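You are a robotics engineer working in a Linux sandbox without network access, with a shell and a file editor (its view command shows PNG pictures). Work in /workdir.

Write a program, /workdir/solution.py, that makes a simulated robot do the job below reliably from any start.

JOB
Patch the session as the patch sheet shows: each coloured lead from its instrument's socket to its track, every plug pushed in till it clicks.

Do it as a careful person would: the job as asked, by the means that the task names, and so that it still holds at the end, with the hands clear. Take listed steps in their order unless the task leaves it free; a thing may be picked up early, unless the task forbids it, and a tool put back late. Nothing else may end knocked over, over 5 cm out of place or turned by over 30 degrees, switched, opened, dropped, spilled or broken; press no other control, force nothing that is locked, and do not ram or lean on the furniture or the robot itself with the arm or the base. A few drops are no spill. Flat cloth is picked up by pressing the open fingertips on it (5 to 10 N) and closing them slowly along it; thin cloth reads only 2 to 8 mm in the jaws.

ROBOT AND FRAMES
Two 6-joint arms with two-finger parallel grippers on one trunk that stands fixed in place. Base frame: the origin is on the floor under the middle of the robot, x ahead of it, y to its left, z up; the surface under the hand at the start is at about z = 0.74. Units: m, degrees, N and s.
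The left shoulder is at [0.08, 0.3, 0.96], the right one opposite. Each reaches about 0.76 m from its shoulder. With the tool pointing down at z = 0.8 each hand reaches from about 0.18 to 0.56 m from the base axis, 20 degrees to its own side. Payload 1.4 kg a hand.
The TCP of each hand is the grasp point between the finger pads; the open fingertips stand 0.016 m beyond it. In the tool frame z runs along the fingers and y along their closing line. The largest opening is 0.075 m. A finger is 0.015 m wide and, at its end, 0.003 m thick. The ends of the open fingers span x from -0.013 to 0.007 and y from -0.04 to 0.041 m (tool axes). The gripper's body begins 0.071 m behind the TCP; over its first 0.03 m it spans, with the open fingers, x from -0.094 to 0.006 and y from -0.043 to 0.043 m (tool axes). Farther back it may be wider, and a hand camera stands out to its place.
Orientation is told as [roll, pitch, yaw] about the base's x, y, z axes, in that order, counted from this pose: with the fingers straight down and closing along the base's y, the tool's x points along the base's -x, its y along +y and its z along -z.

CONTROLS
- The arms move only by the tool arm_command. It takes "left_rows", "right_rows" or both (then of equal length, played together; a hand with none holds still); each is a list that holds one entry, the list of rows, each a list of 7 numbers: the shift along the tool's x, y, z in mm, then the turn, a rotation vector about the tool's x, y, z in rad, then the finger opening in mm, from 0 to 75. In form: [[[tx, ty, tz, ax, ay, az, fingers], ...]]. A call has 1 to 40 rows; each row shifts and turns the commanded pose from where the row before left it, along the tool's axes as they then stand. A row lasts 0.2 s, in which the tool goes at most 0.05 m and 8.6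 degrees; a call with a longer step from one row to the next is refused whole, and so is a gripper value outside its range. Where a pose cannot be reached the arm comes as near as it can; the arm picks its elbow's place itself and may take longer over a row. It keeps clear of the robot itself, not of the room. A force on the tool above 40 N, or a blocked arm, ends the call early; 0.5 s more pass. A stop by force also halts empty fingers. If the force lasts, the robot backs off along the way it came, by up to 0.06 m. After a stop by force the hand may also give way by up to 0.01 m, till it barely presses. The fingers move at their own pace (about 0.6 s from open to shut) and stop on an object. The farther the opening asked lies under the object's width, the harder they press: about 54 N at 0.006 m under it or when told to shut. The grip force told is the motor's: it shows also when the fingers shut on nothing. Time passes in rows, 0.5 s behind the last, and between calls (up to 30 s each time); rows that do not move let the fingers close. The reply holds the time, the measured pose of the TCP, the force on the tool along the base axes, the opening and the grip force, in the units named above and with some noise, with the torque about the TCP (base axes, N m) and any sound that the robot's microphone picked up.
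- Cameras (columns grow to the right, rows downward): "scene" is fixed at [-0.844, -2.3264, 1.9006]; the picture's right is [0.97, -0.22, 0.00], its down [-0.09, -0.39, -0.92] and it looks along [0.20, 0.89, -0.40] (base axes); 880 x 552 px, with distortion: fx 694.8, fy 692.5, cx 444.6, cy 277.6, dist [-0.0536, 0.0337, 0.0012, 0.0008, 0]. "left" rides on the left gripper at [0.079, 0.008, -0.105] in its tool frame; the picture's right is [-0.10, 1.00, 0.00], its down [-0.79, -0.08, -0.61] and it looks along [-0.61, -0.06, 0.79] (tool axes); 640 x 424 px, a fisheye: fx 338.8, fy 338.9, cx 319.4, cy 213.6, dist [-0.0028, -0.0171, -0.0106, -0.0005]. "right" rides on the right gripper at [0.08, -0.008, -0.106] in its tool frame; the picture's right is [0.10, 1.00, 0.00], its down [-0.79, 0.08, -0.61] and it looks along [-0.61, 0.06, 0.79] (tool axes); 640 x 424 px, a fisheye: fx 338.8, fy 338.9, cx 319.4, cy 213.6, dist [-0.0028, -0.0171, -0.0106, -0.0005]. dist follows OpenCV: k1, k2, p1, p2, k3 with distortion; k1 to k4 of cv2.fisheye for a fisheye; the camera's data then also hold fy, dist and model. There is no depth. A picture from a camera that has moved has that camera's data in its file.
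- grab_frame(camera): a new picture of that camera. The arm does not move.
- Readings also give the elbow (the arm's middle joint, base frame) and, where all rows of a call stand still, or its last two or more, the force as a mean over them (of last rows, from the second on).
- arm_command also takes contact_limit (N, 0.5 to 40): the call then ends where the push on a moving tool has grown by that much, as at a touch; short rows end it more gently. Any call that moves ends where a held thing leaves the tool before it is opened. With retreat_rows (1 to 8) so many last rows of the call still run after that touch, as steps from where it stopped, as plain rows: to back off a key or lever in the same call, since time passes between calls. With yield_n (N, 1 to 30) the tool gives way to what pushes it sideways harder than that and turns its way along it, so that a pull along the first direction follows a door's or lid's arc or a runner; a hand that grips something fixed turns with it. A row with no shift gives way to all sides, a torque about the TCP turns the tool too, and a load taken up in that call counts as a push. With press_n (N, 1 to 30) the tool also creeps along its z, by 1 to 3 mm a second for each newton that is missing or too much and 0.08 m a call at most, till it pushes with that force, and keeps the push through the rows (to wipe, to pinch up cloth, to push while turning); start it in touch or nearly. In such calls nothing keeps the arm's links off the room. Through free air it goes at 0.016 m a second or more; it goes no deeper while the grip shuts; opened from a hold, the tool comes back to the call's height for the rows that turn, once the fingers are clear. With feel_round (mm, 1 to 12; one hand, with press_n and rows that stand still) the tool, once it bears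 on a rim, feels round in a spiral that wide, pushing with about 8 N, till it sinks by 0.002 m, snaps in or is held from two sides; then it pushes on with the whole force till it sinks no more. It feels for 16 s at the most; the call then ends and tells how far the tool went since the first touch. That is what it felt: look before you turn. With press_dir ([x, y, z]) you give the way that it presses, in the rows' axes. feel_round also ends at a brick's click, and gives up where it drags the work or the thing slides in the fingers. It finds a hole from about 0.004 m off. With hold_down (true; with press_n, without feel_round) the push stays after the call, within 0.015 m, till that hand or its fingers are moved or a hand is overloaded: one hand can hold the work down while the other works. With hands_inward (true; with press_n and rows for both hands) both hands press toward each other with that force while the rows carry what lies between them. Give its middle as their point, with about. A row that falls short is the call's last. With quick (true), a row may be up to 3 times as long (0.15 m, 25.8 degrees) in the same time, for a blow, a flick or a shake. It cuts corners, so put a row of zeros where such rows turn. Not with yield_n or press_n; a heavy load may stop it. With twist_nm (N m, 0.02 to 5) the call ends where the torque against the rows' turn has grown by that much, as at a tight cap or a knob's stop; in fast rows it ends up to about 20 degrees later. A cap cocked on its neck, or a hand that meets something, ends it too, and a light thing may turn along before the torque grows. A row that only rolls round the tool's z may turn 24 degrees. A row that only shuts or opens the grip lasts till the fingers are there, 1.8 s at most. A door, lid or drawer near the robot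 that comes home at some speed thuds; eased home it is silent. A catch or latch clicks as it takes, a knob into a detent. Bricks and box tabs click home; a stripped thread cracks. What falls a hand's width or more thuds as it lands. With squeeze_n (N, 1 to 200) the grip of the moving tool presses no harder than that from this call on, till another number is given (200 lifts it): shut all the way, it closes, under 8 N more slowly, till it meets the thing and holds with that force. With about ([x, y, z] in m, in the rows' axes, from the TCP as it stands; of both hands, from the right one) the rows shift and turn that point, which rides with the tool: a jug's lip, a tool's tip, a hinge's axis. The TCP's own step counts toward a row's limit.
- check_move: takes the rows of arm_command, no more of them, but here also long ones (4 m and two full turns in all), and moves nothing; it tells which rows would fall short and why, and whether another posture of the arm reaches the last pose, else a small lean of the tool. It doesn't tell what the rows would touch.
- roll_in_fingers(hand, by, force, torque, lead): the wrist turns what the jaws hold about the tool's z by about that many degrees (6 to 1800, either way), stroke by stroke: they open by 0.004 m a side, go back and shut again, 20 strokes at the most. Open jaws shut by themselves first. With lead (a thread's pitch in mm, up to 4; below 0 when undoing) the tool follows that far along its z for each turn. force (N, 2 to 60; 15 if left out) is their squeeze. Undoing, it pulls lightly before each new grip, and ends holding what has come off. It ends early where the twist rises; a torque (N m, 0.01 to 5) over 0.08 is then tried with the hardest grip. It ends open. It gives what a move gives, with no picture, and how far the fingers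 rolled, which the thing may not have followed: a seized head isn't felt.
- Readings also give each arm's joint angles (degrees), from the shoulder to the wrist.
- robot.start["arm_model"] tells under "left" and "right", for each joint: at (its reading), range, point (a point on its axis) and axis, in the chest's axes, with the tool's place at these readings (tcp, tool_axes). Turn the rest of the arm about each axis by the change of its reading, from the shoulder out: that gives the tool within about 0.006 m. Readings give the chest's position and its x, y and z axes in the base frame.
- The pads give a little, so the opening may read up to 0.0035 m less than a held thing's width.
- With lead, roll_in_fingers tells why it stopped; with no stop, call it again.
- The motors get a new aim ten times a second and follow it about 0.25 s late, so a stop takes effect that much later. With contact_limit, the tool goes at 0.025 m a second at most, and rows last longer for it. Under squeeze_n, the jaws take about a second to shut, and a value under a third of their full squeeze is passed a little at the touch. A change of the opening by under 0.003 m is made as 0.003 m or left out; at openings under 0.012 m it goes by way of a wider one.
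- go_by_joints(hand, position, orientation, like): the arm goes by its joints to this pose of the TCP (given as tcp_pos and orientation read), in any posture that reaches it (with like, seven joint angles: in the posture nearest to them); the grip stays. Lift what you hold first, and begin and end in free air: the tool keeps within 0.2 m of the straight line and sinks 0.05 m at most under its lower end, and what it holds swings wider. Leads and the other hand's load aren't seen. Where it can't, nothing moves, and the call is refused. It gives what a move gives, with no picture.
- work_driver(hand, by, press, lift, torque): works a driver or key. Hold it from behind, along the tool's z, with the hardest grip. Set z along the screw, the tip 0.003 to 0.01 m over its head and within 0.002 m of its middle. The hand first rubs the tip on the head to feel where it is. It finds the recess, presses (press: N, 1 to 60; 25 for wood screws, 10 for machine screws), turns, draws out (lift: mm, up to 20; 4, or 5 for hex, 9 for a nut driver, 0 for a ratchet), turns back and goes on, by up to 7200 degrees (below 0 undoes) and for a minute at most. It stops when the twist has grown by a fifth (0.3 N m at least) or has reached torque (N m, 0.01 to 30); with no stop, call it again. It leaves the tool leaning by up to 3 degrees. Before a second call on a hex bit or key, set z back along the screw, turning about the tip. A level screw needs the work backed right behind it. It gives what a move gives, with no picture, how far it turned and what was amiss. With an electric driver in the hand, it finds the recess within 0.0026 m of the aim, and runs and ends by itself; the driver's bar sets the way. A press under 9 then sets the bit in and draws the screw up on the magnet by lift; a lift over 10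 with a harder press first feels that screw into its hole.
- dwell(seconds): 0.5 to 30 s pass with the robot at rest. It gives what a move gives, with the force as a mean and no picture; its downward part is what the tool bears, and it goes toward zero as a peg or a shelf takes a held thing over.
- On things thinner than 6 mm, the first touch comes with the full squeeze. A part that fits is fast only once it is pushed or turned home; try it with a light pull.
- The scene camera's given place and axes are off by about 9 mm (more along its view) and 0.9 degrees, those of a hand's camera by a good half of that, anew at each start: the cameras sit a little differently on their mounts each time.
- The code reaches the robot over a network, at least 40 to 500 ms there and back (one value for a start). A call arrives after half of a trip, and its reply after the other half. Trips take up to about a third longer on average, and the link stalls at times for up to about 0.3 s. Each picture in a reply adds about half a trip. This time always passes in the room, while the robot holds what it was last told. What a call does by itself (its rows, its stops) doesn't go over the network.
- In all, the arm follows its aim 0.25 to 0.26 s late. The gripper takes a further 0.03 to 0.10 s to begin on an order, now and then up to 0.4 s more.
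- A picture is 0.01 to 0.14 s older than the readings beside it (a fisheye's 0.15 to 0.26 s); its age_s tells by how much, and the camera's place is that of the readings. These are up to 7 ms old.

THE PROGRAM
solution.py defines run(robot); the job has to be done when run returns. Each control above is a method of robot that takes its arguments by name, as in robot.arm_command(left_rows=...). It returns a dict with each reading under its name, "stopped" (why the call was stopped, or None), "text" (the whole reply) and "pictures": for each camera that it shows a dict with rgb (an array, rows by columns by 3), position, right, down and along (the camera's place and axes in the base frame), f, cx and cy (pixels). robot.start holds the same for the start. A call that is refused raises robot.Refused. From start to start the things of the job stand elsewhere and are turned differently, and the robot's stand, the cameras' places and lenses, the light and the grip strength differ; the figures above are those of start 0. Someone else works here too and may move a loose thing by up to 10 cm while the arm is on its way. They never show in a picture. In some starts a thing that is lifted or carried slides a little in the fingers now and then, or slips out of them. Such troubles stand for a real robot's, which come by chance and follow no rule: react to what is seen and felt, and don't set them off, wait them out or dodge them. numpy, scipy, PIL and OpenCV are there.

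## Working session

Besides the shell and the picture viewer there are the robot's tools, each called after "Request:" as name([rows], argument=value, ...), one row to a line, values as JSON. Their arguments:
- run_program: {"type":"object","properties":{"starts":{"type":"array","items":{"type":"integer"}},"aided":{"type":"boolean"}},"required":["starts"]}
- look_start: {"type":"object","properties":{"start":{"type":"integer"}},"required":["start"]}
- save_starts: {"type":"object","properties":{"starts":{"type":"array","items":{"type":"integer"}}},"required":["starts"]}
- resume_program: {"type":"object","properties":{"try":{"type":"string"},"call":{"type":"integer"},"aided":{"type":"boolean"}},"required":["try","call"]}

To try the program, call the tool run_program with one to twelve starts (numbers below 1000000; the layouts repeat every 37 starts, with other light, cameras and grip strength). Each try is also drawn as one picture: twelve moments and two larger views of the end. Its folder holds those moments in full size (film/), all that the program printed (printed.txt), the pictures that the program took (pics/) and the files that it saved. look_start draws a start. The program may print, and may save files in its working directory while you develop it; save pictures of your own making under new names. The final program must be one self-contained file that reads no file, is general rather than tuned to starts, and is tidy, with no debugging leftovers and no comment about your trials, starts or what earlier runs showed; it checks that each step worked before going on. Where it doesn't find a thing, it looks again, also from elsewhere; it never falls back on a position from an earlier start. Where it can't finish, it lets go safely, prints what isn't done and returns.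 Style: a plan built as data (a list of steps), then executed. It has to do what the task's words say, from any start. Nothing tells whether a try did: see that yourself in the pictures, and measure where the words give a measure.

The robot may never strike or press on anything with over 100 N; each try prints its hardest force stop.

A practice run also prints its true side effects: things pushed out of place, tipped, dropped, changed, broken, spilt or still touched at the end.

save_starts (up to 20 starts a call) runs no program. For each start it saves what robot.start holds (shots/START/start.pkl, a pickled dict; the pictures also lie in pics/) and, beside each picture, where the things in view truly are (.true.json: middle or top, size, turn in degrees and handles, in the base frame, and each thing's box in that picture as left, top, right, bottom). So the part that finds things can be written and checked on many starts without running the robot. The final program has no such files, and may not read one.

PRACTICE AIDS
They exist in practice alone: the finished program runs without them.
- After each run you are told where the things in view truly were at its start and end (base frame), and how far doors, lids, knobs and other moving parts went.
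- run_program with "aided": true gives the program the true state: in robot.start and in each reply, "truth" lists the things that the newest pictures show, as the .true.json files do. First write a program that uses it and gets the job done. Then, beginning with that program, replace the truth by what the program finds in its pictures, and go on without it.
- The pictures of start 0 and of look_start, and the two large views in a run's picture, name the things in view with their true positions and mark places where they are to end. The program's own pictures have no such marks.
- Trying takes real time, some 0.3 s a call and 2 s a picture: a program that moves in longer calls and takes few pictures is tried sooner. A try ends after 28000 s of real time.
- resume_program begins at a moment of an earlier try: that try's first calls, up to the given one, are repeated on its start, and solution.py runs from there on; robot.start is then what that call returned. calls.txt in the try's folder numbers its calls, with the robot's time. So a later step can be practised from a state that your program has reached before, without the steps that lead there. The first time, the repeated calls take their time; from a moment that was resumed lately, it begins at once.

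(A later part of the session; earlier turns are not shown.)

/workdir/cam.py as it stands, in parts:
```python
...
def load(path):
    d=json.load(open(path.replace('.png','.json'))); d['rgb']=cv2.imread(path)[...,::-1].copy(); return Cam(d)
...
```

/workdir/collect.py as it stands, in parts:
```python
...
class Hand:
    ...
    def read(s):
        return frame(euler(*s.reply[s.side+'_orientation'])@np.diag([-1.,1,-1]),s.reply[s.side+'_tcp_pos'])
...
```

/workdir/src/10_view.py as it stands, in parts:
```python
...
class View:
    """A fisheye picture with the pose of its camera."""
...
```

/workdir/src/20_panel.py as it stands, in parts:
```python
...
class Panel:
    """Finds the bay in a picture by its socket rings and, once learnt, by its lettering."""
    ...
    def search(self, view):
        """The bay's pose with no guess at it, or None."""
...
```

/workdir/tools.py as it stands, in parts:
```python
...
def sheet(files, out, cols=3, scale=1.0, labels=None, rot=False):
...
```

```bash
cd /workdir && ls -la . src runs && cat src/00_head.py src/10_view.py
```

```text
.:
total 112
drwxr-xr-x  8 agent agent  4096 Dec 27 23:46 .
drwxr-xr-x 22 root  root   4096 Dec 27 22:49 ..
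-rw-r--r--  1 agent agent  1783 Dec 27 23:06 base.py
-rw-r--r--  1 agent agent  1645 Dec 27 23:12 cam.py
-rw-r--r--  1 agent agent  2856 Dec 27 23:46 collect.py
-rw-r--r--  1 agent agent  6711 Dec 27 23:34 exp_lib.py
-rw-r--r--  1 agent agent  1959 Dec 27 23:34 main.py
drwxr-xr-x  2 agent agent  4096 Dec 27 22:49 pics
drwxr-xr-x 15 agent agent  4096 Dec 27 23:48 runs
drwxr-xr-x 39 agent agent  4096 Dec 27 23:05 shots
-rw-r--r--  1 agent agent 16836 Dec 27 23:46 solution.py
drwxr-xr-x  2 agent agent  4096 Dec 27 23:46 src
drwxr-xr-x  3 agent agent  4096 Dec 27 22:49 start0
-rw-r--r--  1 agent agent  1590 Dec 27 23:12 t1.py
-rw-r--r--  1 agent agent  2388 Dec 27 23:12 t2.py
-rw-r--r--  1 agent agent   507 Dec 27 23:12 t3.py
-rw-r--r--  1 agent agent   623 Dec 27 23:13 t4.py
-rw-r--r--  1 agent agent  1285 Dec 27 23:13 t5.py
-rw-r--r--  1 agent agent   766 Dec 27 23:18 t6.py
-rw-r--r--  1 agent agent   749 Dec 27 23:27 t7.py
drwxr-xr-x  2 agent agent  4096 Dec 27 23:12 tmp
-rw-r--r--  1 agent agent   804 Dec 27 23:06 tools.py
-rw-r--r--  1 agent agent   359 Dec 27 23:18 view.py

runs:
total 60
drwxr-xr-x 15 agent agent 4096 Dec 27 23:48 .
drwxr-xr-x  8 agent agent 4096 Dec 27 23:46 ..
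drwxr-xr-x  4 agent agent 4096 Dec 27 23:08 003_start0
drwxr-xr-x  4 agent agent 4096 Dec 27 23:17 004_start0
drwxr-xr-x  4 agent agent 4096 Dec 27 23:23 005_start0
drwxr-xr-x  4 agent agent 4096 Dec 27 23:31 006_start0
drwxr-xr-x  4 agent agent 4096 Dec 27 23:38 007_start0
drwxr-xr-x  4 agent agent 4096 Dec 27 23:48 008_start1
drwxr-xr-x  4 agent agent 4096 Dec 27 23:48 008_start10
drwxr-xr-x  4 agent agent 4096 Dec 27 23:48 008_start12
drwxr-xr-x  4 agent agent 4096 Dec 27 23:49 008_start13
drwxr-xr-x  4 agent agent 4096 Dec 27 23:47 008_start22
drwxr-xr-x  4 agent agent 4096 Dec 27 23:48 008_start29
drwxr-xr-x  4 agent agent 4096 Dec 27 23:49 008_start3
drwxr-xr-x  4 agent agent 4096 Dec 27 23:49 008_start5

src:
total 28
drwxr-xr-x 2 agent agent 4096 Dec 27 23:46 .
drwxr-xr-x 8 agent agent 4096 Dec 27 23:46 ..
-rw-r--r-- 1 agent agent 2425 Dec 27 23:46 00_head.py
-rw-r--r-- 1 agent agent 2968 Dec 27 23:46 10_view.py
-rw-r--r-- 1 agent agent 6358 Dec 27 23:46 20_panel.py
-rw-r--r-- 1 agent agent 2229 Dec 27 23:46 30_chain.py
"""Patch the session: plug each coloured lead into the sockets that the patch sheet names."""
import math
from dataclasses import dataclass, field

import cv2
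import numpy as np
from scipy.optimize import least_squares, linear_sum_assignment

inv = np.linalg.inv
norm = np.linalg.norm

# The bay's frame: origin on the mat under the middle of the front panel, x into the bay, z up.
UPPER = np.array([[0, 0.1875 - 0.05 * i, 0.0747] for i in range(8)])
LOWER = np.array([[0, 0.1625 - 0.05 * i, 0.0330] for i in range(8)])
SOCKETS = np.vstack([UPPER, LOWER])
BAY_HALF_WIDTH, BAY_HEIGHT, BAY_DEPTH = 0.218, 0.102, 0.08
MAT_HEIGHT = 0.748


class Trouble(Exception):
    """A step did not work out."""


# ---------------------------------------------------------------- geometry

def turn(vector):
    return cv2.Rodrigues(np.asarray(vector, float))[0]


def turn_vector(rotation):
    skew = (rotation - rotation.T)[[2, 0, 1], [1, 2, 0]] / 2
    sine, cosine = norm(skew), (np.trace(rotation) - 1) / 2
    if cosine < -0.99:
        return cv2.Rodrigues(rotation)[0].ravel()
    return skew * (math.atan2(sine, cosine) / sine if sine > 1e-12 else 1.0)


def frame(rotation=None, position=(0, 0, 0)):
    pose = np.eye(4)
    if rotation is not None:
        pose[:3, :3] = rotation
    pose[:3, 3] = position
    return pose


def shift(x=0.0, y=0.0, z=0.0):
    return frame(position=(x, y, z))


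def twist(six):
    return frame(turn(six[3:]), six[:3])


def difference(a, b):
    """Shift and turn from pose a to pose b, along the outer axes."""
    return np.r_[b[:3, 3] - a[:3, 3], turn_vector(b[:3, :3] @ a[:3, :3].T)]


def displaced(pose, six):
    return frame(turn(six[3:]) @ pose[:3, :3], pose[:3, 3] + six[:3])


def apply(pose, points):
    return np.asarray(points, float) @ pose[:3, :3].T + pose[:3, 3]


def euler(roll, pitch, yaw):
    r, p, y = np.radians([roll, pitch, yaw])
    return turn([0, 0, y]) @ turn([0, p, 0]) @ turn([r, 0, 0])


def tool_rotation(lean, yaw=0.0, roll=0.0):
    """Fingers down, leaning forward by lean degrees, rolled about the heading, which is yaw."""
    return euler(roll, 0, yaw) @ euler(0, -lean, 0) @ np.diag([-1.0, 1.0, -1.0])


def heading(pose):
    return math.degrees(math.atan2(pose[1, 0], pose[0, 0]))


def wrapped(degrees):
    return (degrees + 180) % 360 - 180


def nearest_rotation(matrix):
    u, _, v = np.linalg.svd(np.array(matrix, float))
    return u @ v


# ---------------------------------------------------------------- pictures

class View:
    """A fisheye picture with the pose of its camera."""

    def __init__(self, picture):
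        self.rgb = np.ascontiguousarray(picture["rgb"], np.uint8)
        self.focal = np.array([picture["f"], picture["fy"]])
        self.centre = np.array([picture["cx"], picture["cy"]])
        self.dist = np.array(picture["dist"], float)
        axes = nearest_rotation(np.array([picture["right"], picture["down"], picture["along"]]).T)
        self.read = frame(axes, picture["position"])
        self.pose = self.read
        self.grey = cv2.cvtColor(self.rgb, cv2.COLOR_RGB2GRAY).astype(np.float32)
        self.bay = None
        self.sees_bay = False

    def stretch(self, angle):
        a, k = angle * angle, self.dist
        return 1 + a * (k[0] + a * (k[1] + a * (k[2] + a * k[3])))

    def pixels(self, local):
        radius = np.hypot(local[..., 0], local[..., 1]) + 1e-12
        angle = np.minimum(np.arctan2(radius, local[..., 2]), 1.45)
        return local[..., :2] * (angle * self.stretch(angle) / radius)[..., None] * self.focal + self.centre

    def project(self, points):
        return self.pixels(apply(inv(self.pose), points))

    def rays(self, pixels):
        """Unit rays in the camera's own axes."""
        flat = (np.asarray(pixels, float) - self.centre) / self.focal
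        radius = norm(flat, axis=-1) + 1e-12
        angle = radius
        for _ in range(8):
            angle = radius / self.stretch(angle)
        return np.concatenate([flat * (np.sin(angle) / radius)[..., None], np.cos(angle)[..., None]], -1)

    def inside(self, pixels, margin=3):
        height, width = self.grey.shape
        return ((pixels[..., 0] > margin) & (pixels[..., 0] < width - 1 - margin)
                & (pixels[..., 1] > margin) & (pixels[..., 1] < height - 1 - margin)
                & (norm((pixels - self.centre) / self.focal, axis=-1) < 1.0))


def sample(image, pixels):
    grid = np.asarray(pixels, np.float32)
    flat = grid if grid.ndim == 3 else grid.reshape(1, -1, 2)
    values = cv2.remap(image, flat[..., 0], flat[..., 1], cv2.INTER_LINEAR, borderMode=cv2.BORDER_REPLICATE)
    return values.reshape(grid.shape[:-1] + image.shape[2:])


def peak(score):
    """Height of a score map's maximum and its place (column, row) from the map's middle."""
    _, best, _, (u, v) = cv2.minMaxLoc(score)
    if not (0 < u < score.shape[1] - 1 and 0 < v < score.shape[0] - 1):
        return -1.0, np.zeros(2)
    fine = [0.5 * (a - c) / min(a - 2 * b + c, -1e-9) for a, b, c in (score[v, u - 1:u + 2], score[v - 1:v + 2, u])]
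    return best, np.array([u, v]) + fine - (np.array(score.shape[::-1]) - 1) / 2


def local_maxima(score, floor, size):
    rows, columns = np.nonzero((score >= cv2.dilate(score, np.ones((size, size), np.uint8))) & (score > floor))
    order = np.argsort(-score[rows, columns])
    return rows[order], columns[order]
```

```bash
cd /workdir && cat src/20_panel.py src/30_chain.py collect.py tools.py
```

```text
# ---------------------------------------------------------------- the bay's front panel

def ring_pattern(step, half):
    radius = np.hypot(*np.meshgrid(*[np.arange(-half, half + 1) * step] * 2))
    pattern = np.where(radius < 0.00385, -0.3, np.where(radius < 0.008, 1.0, 0.0)).astype(np.float32)
    return cv2.GaussianBlur(pattern, (0, 0), max(0.0006 / step, 0.7))


class Panel:
    """Finds the bay in a picture by its socket rings and, once learnt, by its lettering."""

    STEP, HALF = 0.0005, 18

    def __init__(self):
        self.marks = [(socket, ring_pattern(self.STEP, self.HALF)) for socket in SOCKETS]

    def patch(self, view, to_camera, middle, half):
        span = -np.arange(-half, half + 1) * self.STEP
        y, z = np.meshgrid(span, span)
        pixels = view.pixels(apply(to_camera, middle + np.stack([0 * y, y, z], -1)))
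        return sample(view.grey, pixels), view.inside(pixels[half, half], 8)

    def learn(self, views):
        """Adds the labels and the numbers as marks, for they stay in sight when the sockets are full."""
        places = [s + (0, side, 0.0175) for s in UPPER for side in (-0.011, 0.011)]
        places += [s - (0, 0, 0.018) for s in LOWER] + [LOWER[0] + (0, 0.033, -0.018)]
        for place in places:
            cuts = [self.patch(v, inv(v.pose) @ v.bay, place, self.HALF) for v in views]
            cuts = [(cut - cut.mean()) / (cut.std() + 1e-6) for cut, seen in cuts if seen]
            if len(cuts) < 3:
                continue
            usual = np.median(cuts, 0)
            alike = [cut for cut in cuts if (cut * usual).mean() > 0.85 * usual.std()]
            if len(alike) >= 2:
                self.marks.append((place, np.mean(alike, 0).astype(np.float32)))

    def matches(self, view, to_camera, reach):
        points, pixels = [], []
        for middle, pattern in self.marks:
            cut, seen = self.patch(view, to_camera, middle, self.HALF + int(reach / self.STEP))
            if seen:
                best, (u, v) = peak(cv2.matchTemplate(cut, pattern, cv2.TM_CCOEFF_NORMED))
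                if best > 0.8:
                    points.append(middle)
                    pixels.append(view.pixels(apply(to_camera, middle - np.array([0, u, v]) * self.STEP)))
        return np.array(points), np.array(pixels)

    @staticmethod
    def solve(view, bay, points, pixels, firmness, blur):
        """The bay's pose that fits the marks; firmness holds it level, as the guess has it."""
        to_camera = inv(view.pose)

        def misfit(six):
            seen = view.pixels(apply(to_camera @ bay @ twist(six), points))
            return np.r_[(seen - pixels).ravel() / blur, six[:3] / 0.05, six[3:] * (firmness, firmness, 10)]

        fit = least_squares(misfit, np.zeros(6), loss="cauchy", x_scale=0.01)
        errors = norm(fit.fun[:-6].reshape(-1, 2), axis=1) * blur
        return bay @ twist(fit.x), errors

    def track(self, view, bay, reach=0.008, firmness=100):
        """The bay's pose near a guess, or None."""
        guess = bay
        for search, blurs in ((reach, (3.0, 0.7)), (0.002, (0.3,))):
            points, pixels = self.matches(view, inv(view.pose) @ bay, search)
            if len(points) < 5:
                return None
            for blur in blurs:
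                bay, errors = self.solve(view, bay if blur < 0.5 else guess, points, pixels, firmness, blur)
        good = points[errors < 0.8]
        view.marks = len(good)
        return bay if len(good) >= 6 and np.ptp(good[:, 1]) > 0.1 else None

    def search(self, view):
        """The bay's pose with no guess at it, or None."""
        for distance in (0.46, 0.38, 0.55, 0.31, 0.65):
            y, z = np.meshgrid(view.pose[1, 3] + np.arange(0.7, -0.7, -0.001), np.arange(0.95, 0.65, -0.001))
            pixels = view.project(np.stack([0 * y + distance, y, z], -1))
            score = cv2.matchTemplate(sample(view.grey, pixels), ring_pattern(0.001, 9), cv2.TM_CCOEFF_NORMED)
            score[~view.inside(pixels)[9:-9, 9:-9]] = 0
            rows, columns = (index[:60] + 9 for index in local_maxima(score, 0.6, 11))
            spots = np.c_[y[rows, columns], z[rows, columns]]
            pairs = self.lattice(spots)
            if len(pairs) < 9:
                continue
            sockets, found = np.array(pairs).T
            guess = shift(distance, *(spots[found] - SOCKETS[sockets, 1:]).mean(0))
            for blur in (30.0, 2.0):
                guess, _ = self.solve(view, guess, SOCKETS[sockets], pixels[rows[found], columns[found]], 1, blur)
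            options = [self.track(view, guess @ shift(y=0.05 * k), 0.005, 1) for k in (-2, -1, 0, 1, 2)]
            options = [(len(self.matches(view, inv(view.pose) @ b, 0.002)[0]), b) for b in options if b is not None]
            options.sort(key=lambda option: -option[0])
            if options and options[0][0] >= 13 and (len(options) == 1 or options[1][0] < options[0][0]):
                return options[0][1]
        return None

    @staticmethod
    def lattice(spots):
        """The largest set of (socket, spot) pairs that lie as the two rows of sockets do."""
        model, best = SOCKETS[:, 1:], []
        for first in spots[:25]:
            for second in spots:
                along = second - first
                if not (-0.066 < along[0] < -0.036 and abs(along[1]) < 0.012):
                    continue
                size = norm(along) / 0.05
                axes = np.array([-along, [along[1], -along[0]]]) / 0.05
                for anchor in (1, 3, 5, 9, 11, 13):
                    expected = first + (model - model[anchor]) @ axes
                    for _ in range(3):
                        gaps = norm(expected[:, None] - spots, axis=2)
                        near = np.nonzero(gaps.min(1) < 0.009 * size)[0]
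                        if len(near) < 5 or min((near < 8).sum(), (near >= 8).sum()) < 2:
                            break
                        mapping = cv2.findHomography(model[near], spots[gaps.argmin(1)[near]])[0]
                        if mapping is None:
                            break
                        expected = cv2.perspectiveTransform(model[None], mapping)[0]
                    else:
                        if len(near) > len(best):
                            best = list(zip(near, gaps.argmin(1)[near]))
        return best


# ---------------------------------------------------------------- the arms

class Chain:
    """An arm's six joints."""

    JOINTS = [0, 1, 3, 4, 5, 6]

    def __init__(self, model, chest):
        self.home = np.radians(np.array(model["at"])[self.JOINTS])
        self.limits = np.radians(np.array(model["range"])[self.JOINTS])
        self.points = np.array(model["point"])[self.JOINTS] + chest
        self.axes = np.array(model["axis"])[self.JOINTS]
        self.axes /= norm(self.axes, axis=1)[:, None]
        self.tool = frame(nearest_rotation(np.array(model["tool_axes"]).T), np.array(model["tcp"]) + chest)

    def unfold(self, joints):
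        """The tool's pose, and each joint's axis and place."""
        rotation, position, axes, points = np.eye(3), np.zeros(3), np.empty((6, 3)), np.empty((6, 3))
        for i, change in enumerate(joints - self.home):
            axes[i], points[i] = rotation @ self.axes[i], rotation @ self.points[i] + position
            rotation = rotation @ turn(self.axes[i] * change)
            position = points[i] - rotation @ self.points[i]
        return frame(rotation, position) @ self.tool, axes, points

    def forward(self, joints):
        return self.unfold(joints)[0]

    def jacobian(self, joints):
        pose, axes, points = self.unfold(joints)
        return pose, np.vstack([np.cross(axes, pose[:3, 3] - points).T, axes.T])

    def solve(self, pose, joints):
        """Joint angles for a pose, starting from the given ones; None where there are none."""
        for _ in range(30):
            reached, jacobian = self.jacobian(joints)
            error = difference(reached, pose)
            if np.abs(error).max() < 1e-5:
                return joints
            step = np.linalg.solve(jacobian.T @ jacobian + 1e-5 * np.eye(6), jacobian.T @ error)
            joints = joints + step * min(1.0, 0.5 / np.abs(step).max())
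        return None

    def slack(self, joints):
        """Degrees to the nearest joint limit, or to a stretched elbow."""
        if joints is None:
            return -180.0
        low = self.limits[:, 0] + np.radians([0, 0, 20, 0, 0, 0])
        return math.degrees(min((joints - low).min(), (self.limits[:, 1] - joints).min()))

import pickle
class Hand:
    def __init__(s,robot,side):
        s.robot=robot; s.side=side; s.chain=Chain(robot.start['arm_model'][side],np.array(robot.start['chest position']))
        s.reply=robot.start; s.cmd=s.read(); s.g=75
        s.mount=inv(s.chain.tool)@View(robot.start['pictures'][side]).read; s.err=np.eye(4); s.log=[]
    def read(s):
        return frame(euler(*s.reply[s.side+'_orientation'])@np.diag([-1.,1,-1]),s.reply[s.side+'_tcp_pos'])
    def move(s,T,g=None):
        q=s.chain.solve(T,s.chain.home)
        if s.chain.slack(q)<3: print('unreachable',T[:3,3].round(2)); return False
        s.g=s.g if g is None else g
        d=difference(s.cmd,T); n=int(max(norm(d[:3])/0.035,math.degrees(norm(d[3:]))/6))+1
        rows=[]; P=s.cmd
        for i in range(n):
            N=displaced(s.cmd,d*(i+1)/n); D=inv(P)@N; P=N
            rows.append([*map(float,D[:3,3]*1000),*map(float,turn_vector(D[:3,:3])),s.g])
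        rows.append([0,0,0,0,0,0,s.g])
        s.reply=s.robot.arm_command(**{s.side+'_rows':[rows]}); s.cmd=T
        if norm(difference(s.read(),T)[:3])>0.006: print('short',s.reply['text'][-300:]); s.cmd=s.read()
        return True
    def look(s,tag):
        pic=s.robot.grab_frame(camera=s.side)['pictures'][s.side]
        s.log.append(dict(tag=tag,pic=pic,g=s.reply[s.side+'_grip_width'],q=s.reply[s.side+'_joint angles'])); return View(pic)
def run(robot):
    panel=Panel(); H={s:Hand(robot,s) for s in ('left','right')}
    R=H['right']; L=H['left']
    R.move(frame(tool_rotation(25),(0.33,-0.22,0.97)),g=0)
    v=R.look('search'); bay=panel.search(v)
    print('bay',None if bay is None else (bay[:3,3].round(3),np.degrees(turn_vector(bay[:3,:3])).round(1)))
    if bay is not None:
        b=bay[:3,3]; b[2]=MAT_HEIGHT
        for (x,y,z),o,g in [((-0.10,0,0.17),(30,0,0),0),((-0.09,-0.15,0.13),(35,25,0),20),((-0.07,-0.1,0.07),(36,0,15),40),((-0.07,0.12,0.07),(36,0,-15),13),((-0.09,0.15,0.13),(25,-25,0),0),((-0.12,0.0,0.12),(15,0,0),75),((-0.08,-0.02,0.10),(45,40,0),13),((-0.12,0.0,0.16),(-10,0,0),75),((-0.12,0.0,0.16),(-10,0,0),20),
              ((-0.075,-0.13,0.06),(30,0,0),26),((-0.02,-0.3,0.14),(10,0,0),26),((-0.02,-0.29,0.06),(30,0,0),26),((-0.1,-0.15,0.2),(0,0,0),0)]:
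            if R.move(frame(tool_rotation(*o),b+(x,y,z)),g=g): R.look('c')
        R.move(frame(tool_rotation(20),(0.33,-0.4,0.97)))
        for (x,y,z),o,g in [((-0.12,0.22,0.2),(25,-30,0),0),((-0.09,0.15,0.13),(35,-25,0),20),((-0.07,0.15,0.08),(36,0,-10),40),((-0.10,0.18,0.12),(20,-50,0),13),((-0.08,0.25,0.10),(35,-40,10),0),((-0.12,0.17,0.16),(-10,-10,0),75),((-0.12,0.17,0.16),(-10,-10,0),20),((-0.02,0.35,0.16),(5,0,0),0),((-0.04,0.35,0.07),(30,0,0),26)]:
            if L.move(frame(tool_rotation(*o),b+(x,y,z)),g=g): L.look('c')
    pickle.dump(dict(start=robot.start,right=R.log,left=L.log),open('out.pkl','wb'))
import cv2, numpy as np
def sheet(files, out, cols=3, scale=1.0, labels=None, rot=False):
    ims=[]
    for i,f in enumerate(files):
        im=cv2.imread(f) if isinstance(f,str) else f
        if rot: im=cv2.rotate(im,cv2.ROTATE_180)
        im=cv2.resize(im,None,fx=scale,fy=scale,interpolation=cv2.INTER_AREA if scale<1 else cv2.INTER_CUBIC)
        t=labels[i] if labels else (f[-28:] if isinstance(f,str) else str(i))
        cv2.putText(im,str(t),(4,14),cv2.FONT_HERSHEY_SIMPLEX,0.45,(0,255,255),1)
        ims.append(im)
    h=max(i.shape[0] for i in ims); w=max(i.shape[1] for i in ims)
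    rows=(len(ims)+cols-1)//cols
    S=np.zeros((rows*h,cols*w,3),np.uint8)
    for i,im in enumerate(ims):
        S[i//cols*h:i//cols*h+im.shape[0], i%cols*w:i%cols*w+im.shape[1]]=im
    cv2.imwrite(out,S)
```

View /workdir/start0/pics/000_scene.png

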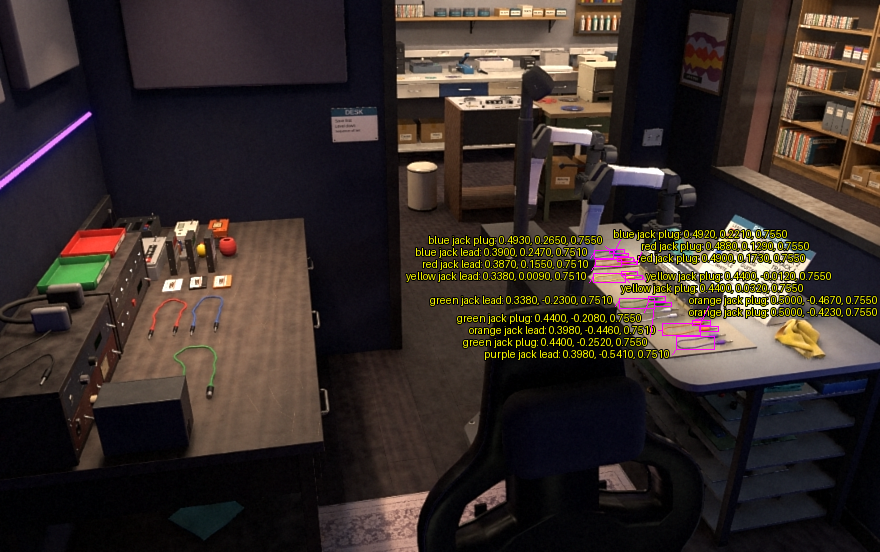

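```bash
cd /workdir && cat exp_lib.py main.py && python3 - <<'E'
import pickle,cv2,numpy as np
from tools import sheet
d=pickle.load(open('runs/008_start1/out.pkl','rb'))
ims=[cv2.cvtColor(e['pic']['rgb'],cv2.COLOR_RGB2BGR) for e in d['right']]
sheet(ims,'tmp/a.png',cols=3,scale=0.75,rot=True)
print(len(ims),len(d['left']))
print(d['start']['arm_model']['right'])
E
```

```text
import numpy as np, cv2, pickle, math
from scipy.spatial.transform import Rotation as Rot
from scipy.optimize import least_squares
R0=np.diag([-1.,1.,-1.])
def rpy2R(o): return Rot.from_euler('xyz',o,degrees=True).as_matrix()@R0
def R2rpy(R): return Rot.from_matrix(R@R0.T).as_euler('xyz',degrees=True)
def T_(R,p):
    T=np.eye(4); T[:3,:3]=R; T[:3,3]=p; return T
inv=np.linalg.inv
def expT(x): return T_(Rot.from_rotvec(x[:3]).as_matrix(),x[3:6])
class Cam:
    def __init__(s,d):
        s.p=np.array(d['position'],float); R=np.array([d['right'],d['down'],d['along']],float).T
        u,_,v=np.linalg.svd(R); s.R=u@v
        s.f=np.array([d['f'],d['fy']]); s.c=np.array([d['cx'],d['cy']]); s.k=np.array(d['dist'],float); s.rgb=d.get('rgb'); s.model=d['model']
    def pix(s,Q):
        Q=np.asarray(Q,float)
        if s.model!='fisheye':
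            x=Q[...,0]/Q[...,2]; y=Q[...,1]/Q[...,2]; r2=x*x+y*y; k=s.k
            d=1+k[0]*r2+k[1]*r2**2+k[4]*r2**3
            return np.stack([x*d+2*k[2]*x*y+k[3]*(r2+2*x*x), y*d+k[2]*(r2+2*y*y)+2*k[3]*x*y],-1)*s.f+s.c
        r=np.hypot(Q[...,0],Q[...,1])+1e-12; t=np.arctan2(r,Q[...,2]); t2=t*t
        td=t*(1+t2*(s.k[0]+t2*(s.k[1]+t2*(s.k[2]+t2*s.k[3]))))
        return Q[...,:2]*(td/r)[...,None]*s.f+s.c
    def project(s,P): return s.pix((np.asarray(P,float)-s.p)@s.R)
    def rayc(s,uv):
        m=(np.asarray(uv,float)-s.c)/s.f; td=np.linalg.norm(m,axis=-1)+1e-12; t=td.copy()
        for _ in range(8):
            t2=t*t; t=td/(1+t2*(s.k[0]+t2*(s.k[1]+t2*(s.k[2]+t2*s.k[3]))))
        return np.concatenate([m*(np.sin(t)/td)[...,None],np.cos(t)[...,None]],-1)
    def ray(s,uv): return s.rayc(uv)@s.R.T
    def hit(s,uv,axis,val):
        d=s.ray(uv); return s.p+d*((val-s.p[axis])/d[...,axis])[...,None]
def warp(c,P):
    uv=c.project(P).astype(np.float32); return cv2.remap(c.rgb,uv[...,0],uv[...,1],cv2.INTER_CUBIC)
S=np.array([[0.5,0.0275-0.05*i-(0.025 if row=='L' else 0),0.8227 if row=='U' else 0.781] for row in 'UL' for i in range(8)])
RES=0.0004
def ringT():
    t=np.arange(-23,24)*RES; rr=np.hypot(*np.meshgrid(t,t))
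    T=((rr>0.00385)&(rr<0.008)).astype(np.float32); T[rr<0.00385]=-0.3; return cv2.GaussianBlur(T,(0,0),1.5)
RT=ringT()
def pnp(c,n=30):
  for n in (n,8):
    g=np.arange(-23-n,24+n)*RES; o=[]
    for i,s in enumerate(S):
        Y,Z=np.meshgrid(-g,-g); P=np.stack([np.full_like(Y,s[0]),s[1]+Y,s[2]+Z],-1)
        im=cv2.cvtColor(warp(c,P),cv2.COLOR_RGB2GRAY).astype(np.float32)
        m=cv2.matchTemplate(im,RT,cv2.TM_CCOEFF_NORMED); _,v,_,(a,b)=cv2.minMaxLoc(m)
        if v>0.8 and 0<a<m.shape[1]-1 and 0<b<m.shape[0]-1:
            da=.5*(m[b,a-1]-m[b,a+1])/(m[b,a-1]-2*m[b,a]+m[b,a+1]); db=.5*(m[b-1,a]-m[b+1,a])/(m[b-1,a]-2*m[b,a]+m[b+1,a])
            o.append((s,c.project(s-np.array([0,a+da-n,b+db-n])*RES)))
    if len(o)<5: return 0
    P=np.array([q[0] for q in o]); U=np.array([q[1] for q in o])
    f=lambda z: (c.pix((P-c.p-z[3:])@(c.R@Rot.from_rotvec(z[:3]).as_matrix()))-U).ravel()
    r=least_squares(f,np.zeros(6),loss='soft_l1',f_scale=0.3,x_scale=0.01)
    c.R=c.R@Rot.from_rotvec(r.x[:3]).as_matrix(); c.p=c.p+r.x[3:]
  return len(o)
class Arm:
    def __init__(s,robot,side):
        s.robot=robot; s.side=side; s.last=robot.start; s.sync(); s.g=round(robot.start[side+'_grip_width']*1000); s.E=np.eye(4); s.log=[]
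        s.g=min(s.g,75)
    def sync(s): s.p,s.R=s.meas()
    def meas(s):
        return np.array(s.last[s.side+'_tcp_pos'],float), rpy2R(s.last[s.side+'_orientation'])
    def rows(s,p,R,g=None,step=0.03,ang=6,hold=0):
        g=s.g if g is None else g
        p=np.array(p,float)
        rv=Rot.from_matrix(s.R.T@R).as_rotvec()
        n=max(1,int(np.ceil(max(np.linalg.norm(p-s.p)/step,np.degrees(np.linalg.norm(rv))/ang))))
        rows=[];Rc=s.R.copy()
        for i in range(n):
            d=Rc.T@((p-s.p)/n)*1000
            rows.append([*map(float,d),*map(float,rv/n),float(g)])
            Rc=Rc@Rot.from_rotvec(rv/n).as_matrix()
        rows+=[[0,0,0,0,0,0,float(g)]]*hold
        return rows
    def move(s,p,R=None,g=None,step=0.03,ang=6,hold=0,**kw):
        R=s.R if R is None else R
        rows=s.rows(p,R,g,step,ang,hold)
        s.last=s.robot.arm_command(**{s.side+'_rows':[rows]},**kw)
        s.p=np.array(p,float); s.R=R; s.g=s.g if g is None else g
        if s.last['stopped'] or 'press_n' in kw: s.sync()
        return s.last
    def show(s,tag=''):
        p,R=s.meas(); L=s.last
        extra=[l for l in L['text'].split('\n') if not l.startswith(('left_','right_','chest','time_s')) and 'joints allow' not in l]
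        print(tag,s.side[0],'t',L['time_s'],'p',p,'err',np.round((p-s.p)*1000,1),'rpy',L[s.side+'_orientation'],'F',L[s.side+'_wrist_force'],'g',L[s.side+'_grip_width'],L[s.side+'_gripper_force'],'stop',L['stopped'],extra)
    def look(s,tag=''):
        r=s.robot.grab_frame(camera=s.side); c=Cam(r['pictures'][s.side]); Tr=T_(c.R,c.p)
        T=Tr@s.E; c.R,c.p=T[:3,:3],T[:3,3]; n=pnp(c)
        if r['text']!='taken': print('   grab text',r['text'])
        if n: s.E=inv(Tr)@T_(c.R,c.p)
        p,R=s.meas(); s.mount=inv(T_(R,p))@Tr
        Tt=T_(c.R,c.p)@inv(s.mount)
        print('  look',tag,n,'true tcp',Tt[:3,3].round(4),R2rpy(Tt[:3,:3]).round(1),'d',((Tt[:3,3]-p)*1000).round(1))
        s.log.append(dict(tag=tag,cam=c.__dict__,n=n,last={k:v for k,v in s.last.items() if k!='pictures'},Tr=Tr,truth=r.get('truth')))
        s.Tt=Tt
        return c
    def goto(s,p,R,**kw):
        # true pose wanted (nominal mount)
        X=s.mount@s.E@inv(s.mount); T=T_(R,p)@inv(X)
        return s.move(T[:3,3],T[:3,:3],**kw)
class Kin:
    def __init__(s,start,side):
        m=start['arm_model'][side]; idx=[0,1,3,4,5,6]; s.idx=idx
        s.q0=np.radians(np.array(m['at'])[idx]); s.lim=np.radians(np.array(m['range'])[idx])
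        s.pt=np.array(m['point'])[idx]+start['chest position']; s.ax=np.array(m['axis'])[idx]; s.ax/=np.linalg.norm(s.ax,axis=1)[:,None]
        u,_,v=np.linalg.svd(np.array(m['tool_axes']).T); s.T0=T_(u@v,np.array(m['tcp'])+start['chest position'])
    def fk(s,q,jac=False):
        T=np.eye(4); A=[];P=[]
        for a,p,d in zip(s.ax,s.pt,q-s.q0):
            A.append(T[:3,:3]@a); P.append(T[:3,:3]@p+T[:3,3])
            R=cv2.Rodrigues(a*d)[0]; T=T@T_(R,p-R@p)
        T=T@s.T0
        if not jac: return T
        A=np.array(A); return T,np.vstack([np.cross(A,T[:3,3]-np.array(P)).T,A.T])
    def ik(s,T,q):
        q=q.copy()
        for i in range(40):
            F,J=s.fk(q,True); e=np.r_[T[:3,3]-F[:3,3],cv2.Rodrigues(T[:3,:3]@F[:3,:3].T)[0].ravel()]
            if np.abs(e).max()<1e-6: break
            d=np.linalg.solve(J.T@J+1e-6*np.eye(6),J.T@e); q+=d*min(1,0.4/np.abs(d).max())
        return q
KJ=np.array([150,170,170,13.5,15,15.])
def run(robot):
    A=Arm(robot,'right'); K=Kin(robot.start,'right'); L=Arm(robot,'left')
    A.move([0.38,-0.2,0.90],rpy2R([0,-25,0]),hold=1,g=13)
    A.E=expT(np.array([-6.700e-02,-1.080e-02,3.710e-02,2.000e-04,-2.600e-03,6.900e-03]))
    A.look('first')
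    Rg=rpy2R([0,-36,0])
    tgt=np.array([0.425,-0.012+0.0045,0.755])-Rg@np.array([0,0,0.008])
    A.goto(tgt+[0,0,0.04],Rg,g=30,hold=1); A.look('hover')
    A.goto(tgt+[0,0,0.015],Rg,hold=1); A.look('hover2')
    A.goto(tgt+[0,0,-0.01],Rg,step=0.003,contact_limit=3); A.show('down'); A.look('down')
    A.move(A.p+[0,0,0.000],g=0,hold=3); A.show('closed'); A.look('closed')
    T0=A.Tt.copy(); dy=0.0145
    L.move([0.40,0.16,0.90],rpy2R([0,-25,-45]),hold=1)
    L.move([0.46,0.115,0.83],rpy2R([0,-35,-90]),hold=1); L.show(); L.look('l2')
    A.goto(T0[:3,3]+[0,dy,0.0265],T0[:3,:3],hold=1); A.show('lifted'); A.look('lifted')
    for i in range(2):
        d=T0[:3,3]+[0.017+i*0.004,dy,0.0265]-A.Tt[:3,3]
        A.move(A.p+d,hold=1); A.show('near'); A.look('near')
    L.look('near')
    p0,Rr=A.meas(); p0=p0+(T0[:3,3]+[0.021,dy,0.0265]-A.Tt[:3,3])
    q=np.radians(np.array(A.last['right_joint angles'])[K.idx]); F=0; s=0
    ax=np.array([1,0,0.])
    for i in range(24):
        s_goal=s+0.004
        q=K.ik(T_(Rr,p0+ax*s_goal),q); T,J=K.fk(q,True)
        w=np.r_[ax*F,np.cross(Rr@[0,0,0.008],ax*F)]
        Tc=K.fk(q+J.T@w/KJ)
        A.move(Tc[:3,3],Tc[:3,:3],step=0.003,hold=1)
        s1=(A.meas()[0]-p0)@ax
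        A.show('push F%.1f s%.1f'%(F,s1*1000)); A.look('push%d'%i); L.look('push%d'%i)
        if s1-s<0.002: F+=2
        s=s1
        if F>16 or 'click' in A.last['text']: break
    q=K.ik(T_(Rr,p0+ax*s),q)
    A.move(p0+ax*s,Rr,step=0.005,hold=1); A.show('relax')
    A.move(A.p,g=24,hold=2); A.show('open'); A.look('open2')
    A.move(A.p+[-0.02,0,0.04]); A.look('away'); L.look('away')
    pickle.dump((A.log,L.log),open('out.pkl','wb'))
13 6
{'at': [-58.96, 1.4, 0.0, 95.43, 82.85, 90.4, -58.82], 'range': [[-148.0, 173.0], [-88.0, 118.0], [0.0, 0.0], [2.0, 175.0], [-88.0, 88.0], [2.0, 178.0], [-118.0, 118.0]], 'point': [[0.06, -0.3, -0.0409], [0.0703, -0.3171, 0.0], [0.0703, -0.3171, 0.0], [0.0737, -0.3226, 0.2639], [0.2028, -0.5372, 0.2944], [0.2233, -0.5714, 0.2206], [0.2029, -0.5378, 0.1851]], 'axis': [[0.0, 0.0, 1.0], [0.8568, 0.5157, 0.0], [0.0, 0.0, 0.0], [0.8568, 0.5157, 0.0], [0.8568, 0.5157, 0.0], [-0.5157, 0.8568, -0.0057], [-0.0031, -0.0085, -1.0]], 'slides': [False, False, False, False, False, False, False], 'tcp': [0.1585, -0.5388, 0.0542], 'tool_axes': [[-1.0, 0.0025, 0.0031], [0.0024, 1.0, -0.0085], [-0.0031, -0.0085, -1.0]]}
```

View /workdir/tmp/a.png

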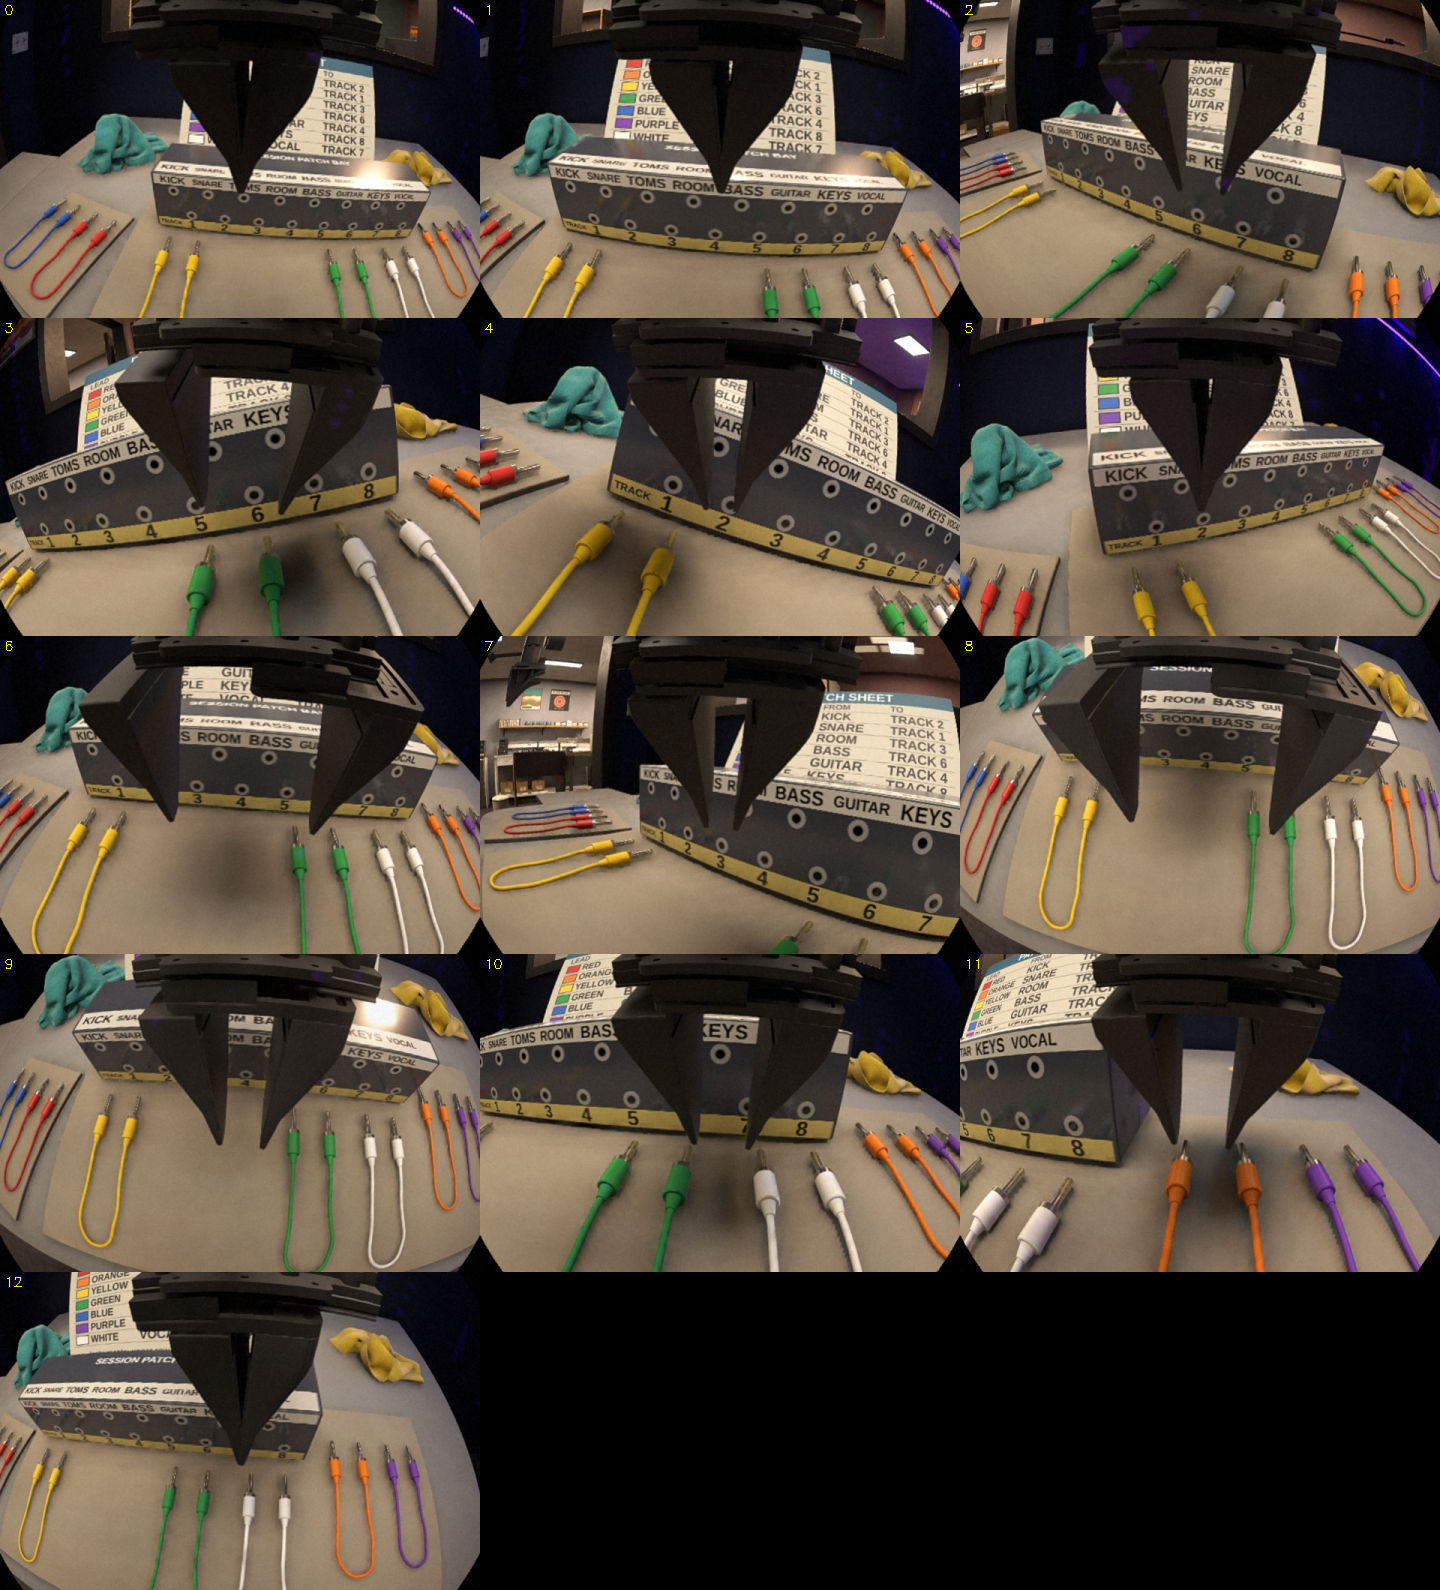

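```bash
cd /workdir && cat > lib.py <<'E'
import glob
exec(''.join(open(f).read() for f in sorted(glob.glob('/workdir/src/*.py'))))
E
cat > a1.py <<'E'
from lib import *
import pickle,time
from tools import sheet
np.set_printoptions(precision=4,suppress=True,linewidth=200)
P=Panel()
out={}
ims=[]
for s in (1,3,5,10,12,13,22,29):
    d=pickle.load(open(f'runs/008_start{s}/out.pkl','rb'))
    v=View(d['right'][0]['pic']); t=time.time(); bay=P.search(v)
    print(s,len(d['right']),len(d['left']),None if bay is None else bay[:3,3],time.time()-t)
    ims.append(cv2.cvtColor(v.rgb,cv2.COLOR_RGB2BGR))
sheet(ims,'tmp/a.png',cols=3,scale=0.8,rot=True,labels=[1,3,5,10,12,13,22,29])
E
python3 a1.py
```

```text
1 13 6 [ 0.4965 -0.3004  0.7491] 0.2688169479370117
3 14 7 [ 0.504  -0.2028  0.7515] 0.33637142181396484
5 14 9 [ 0.4409 -0.1053  0.7405] 0.22499489784240723
10 14 9 [ 0.406  -0.1183  0.7417] 0.26931047439575195
12 1 0 None 0.2140495777130127
13 14 7 [ 0.5072 -0.2074  0.7594] 0.3244600296020508
22 1 0 None 0.20717787742614746
29 14 9 [ 0.4466 -0.1068  0.749 ] 0.22352957725524902
```

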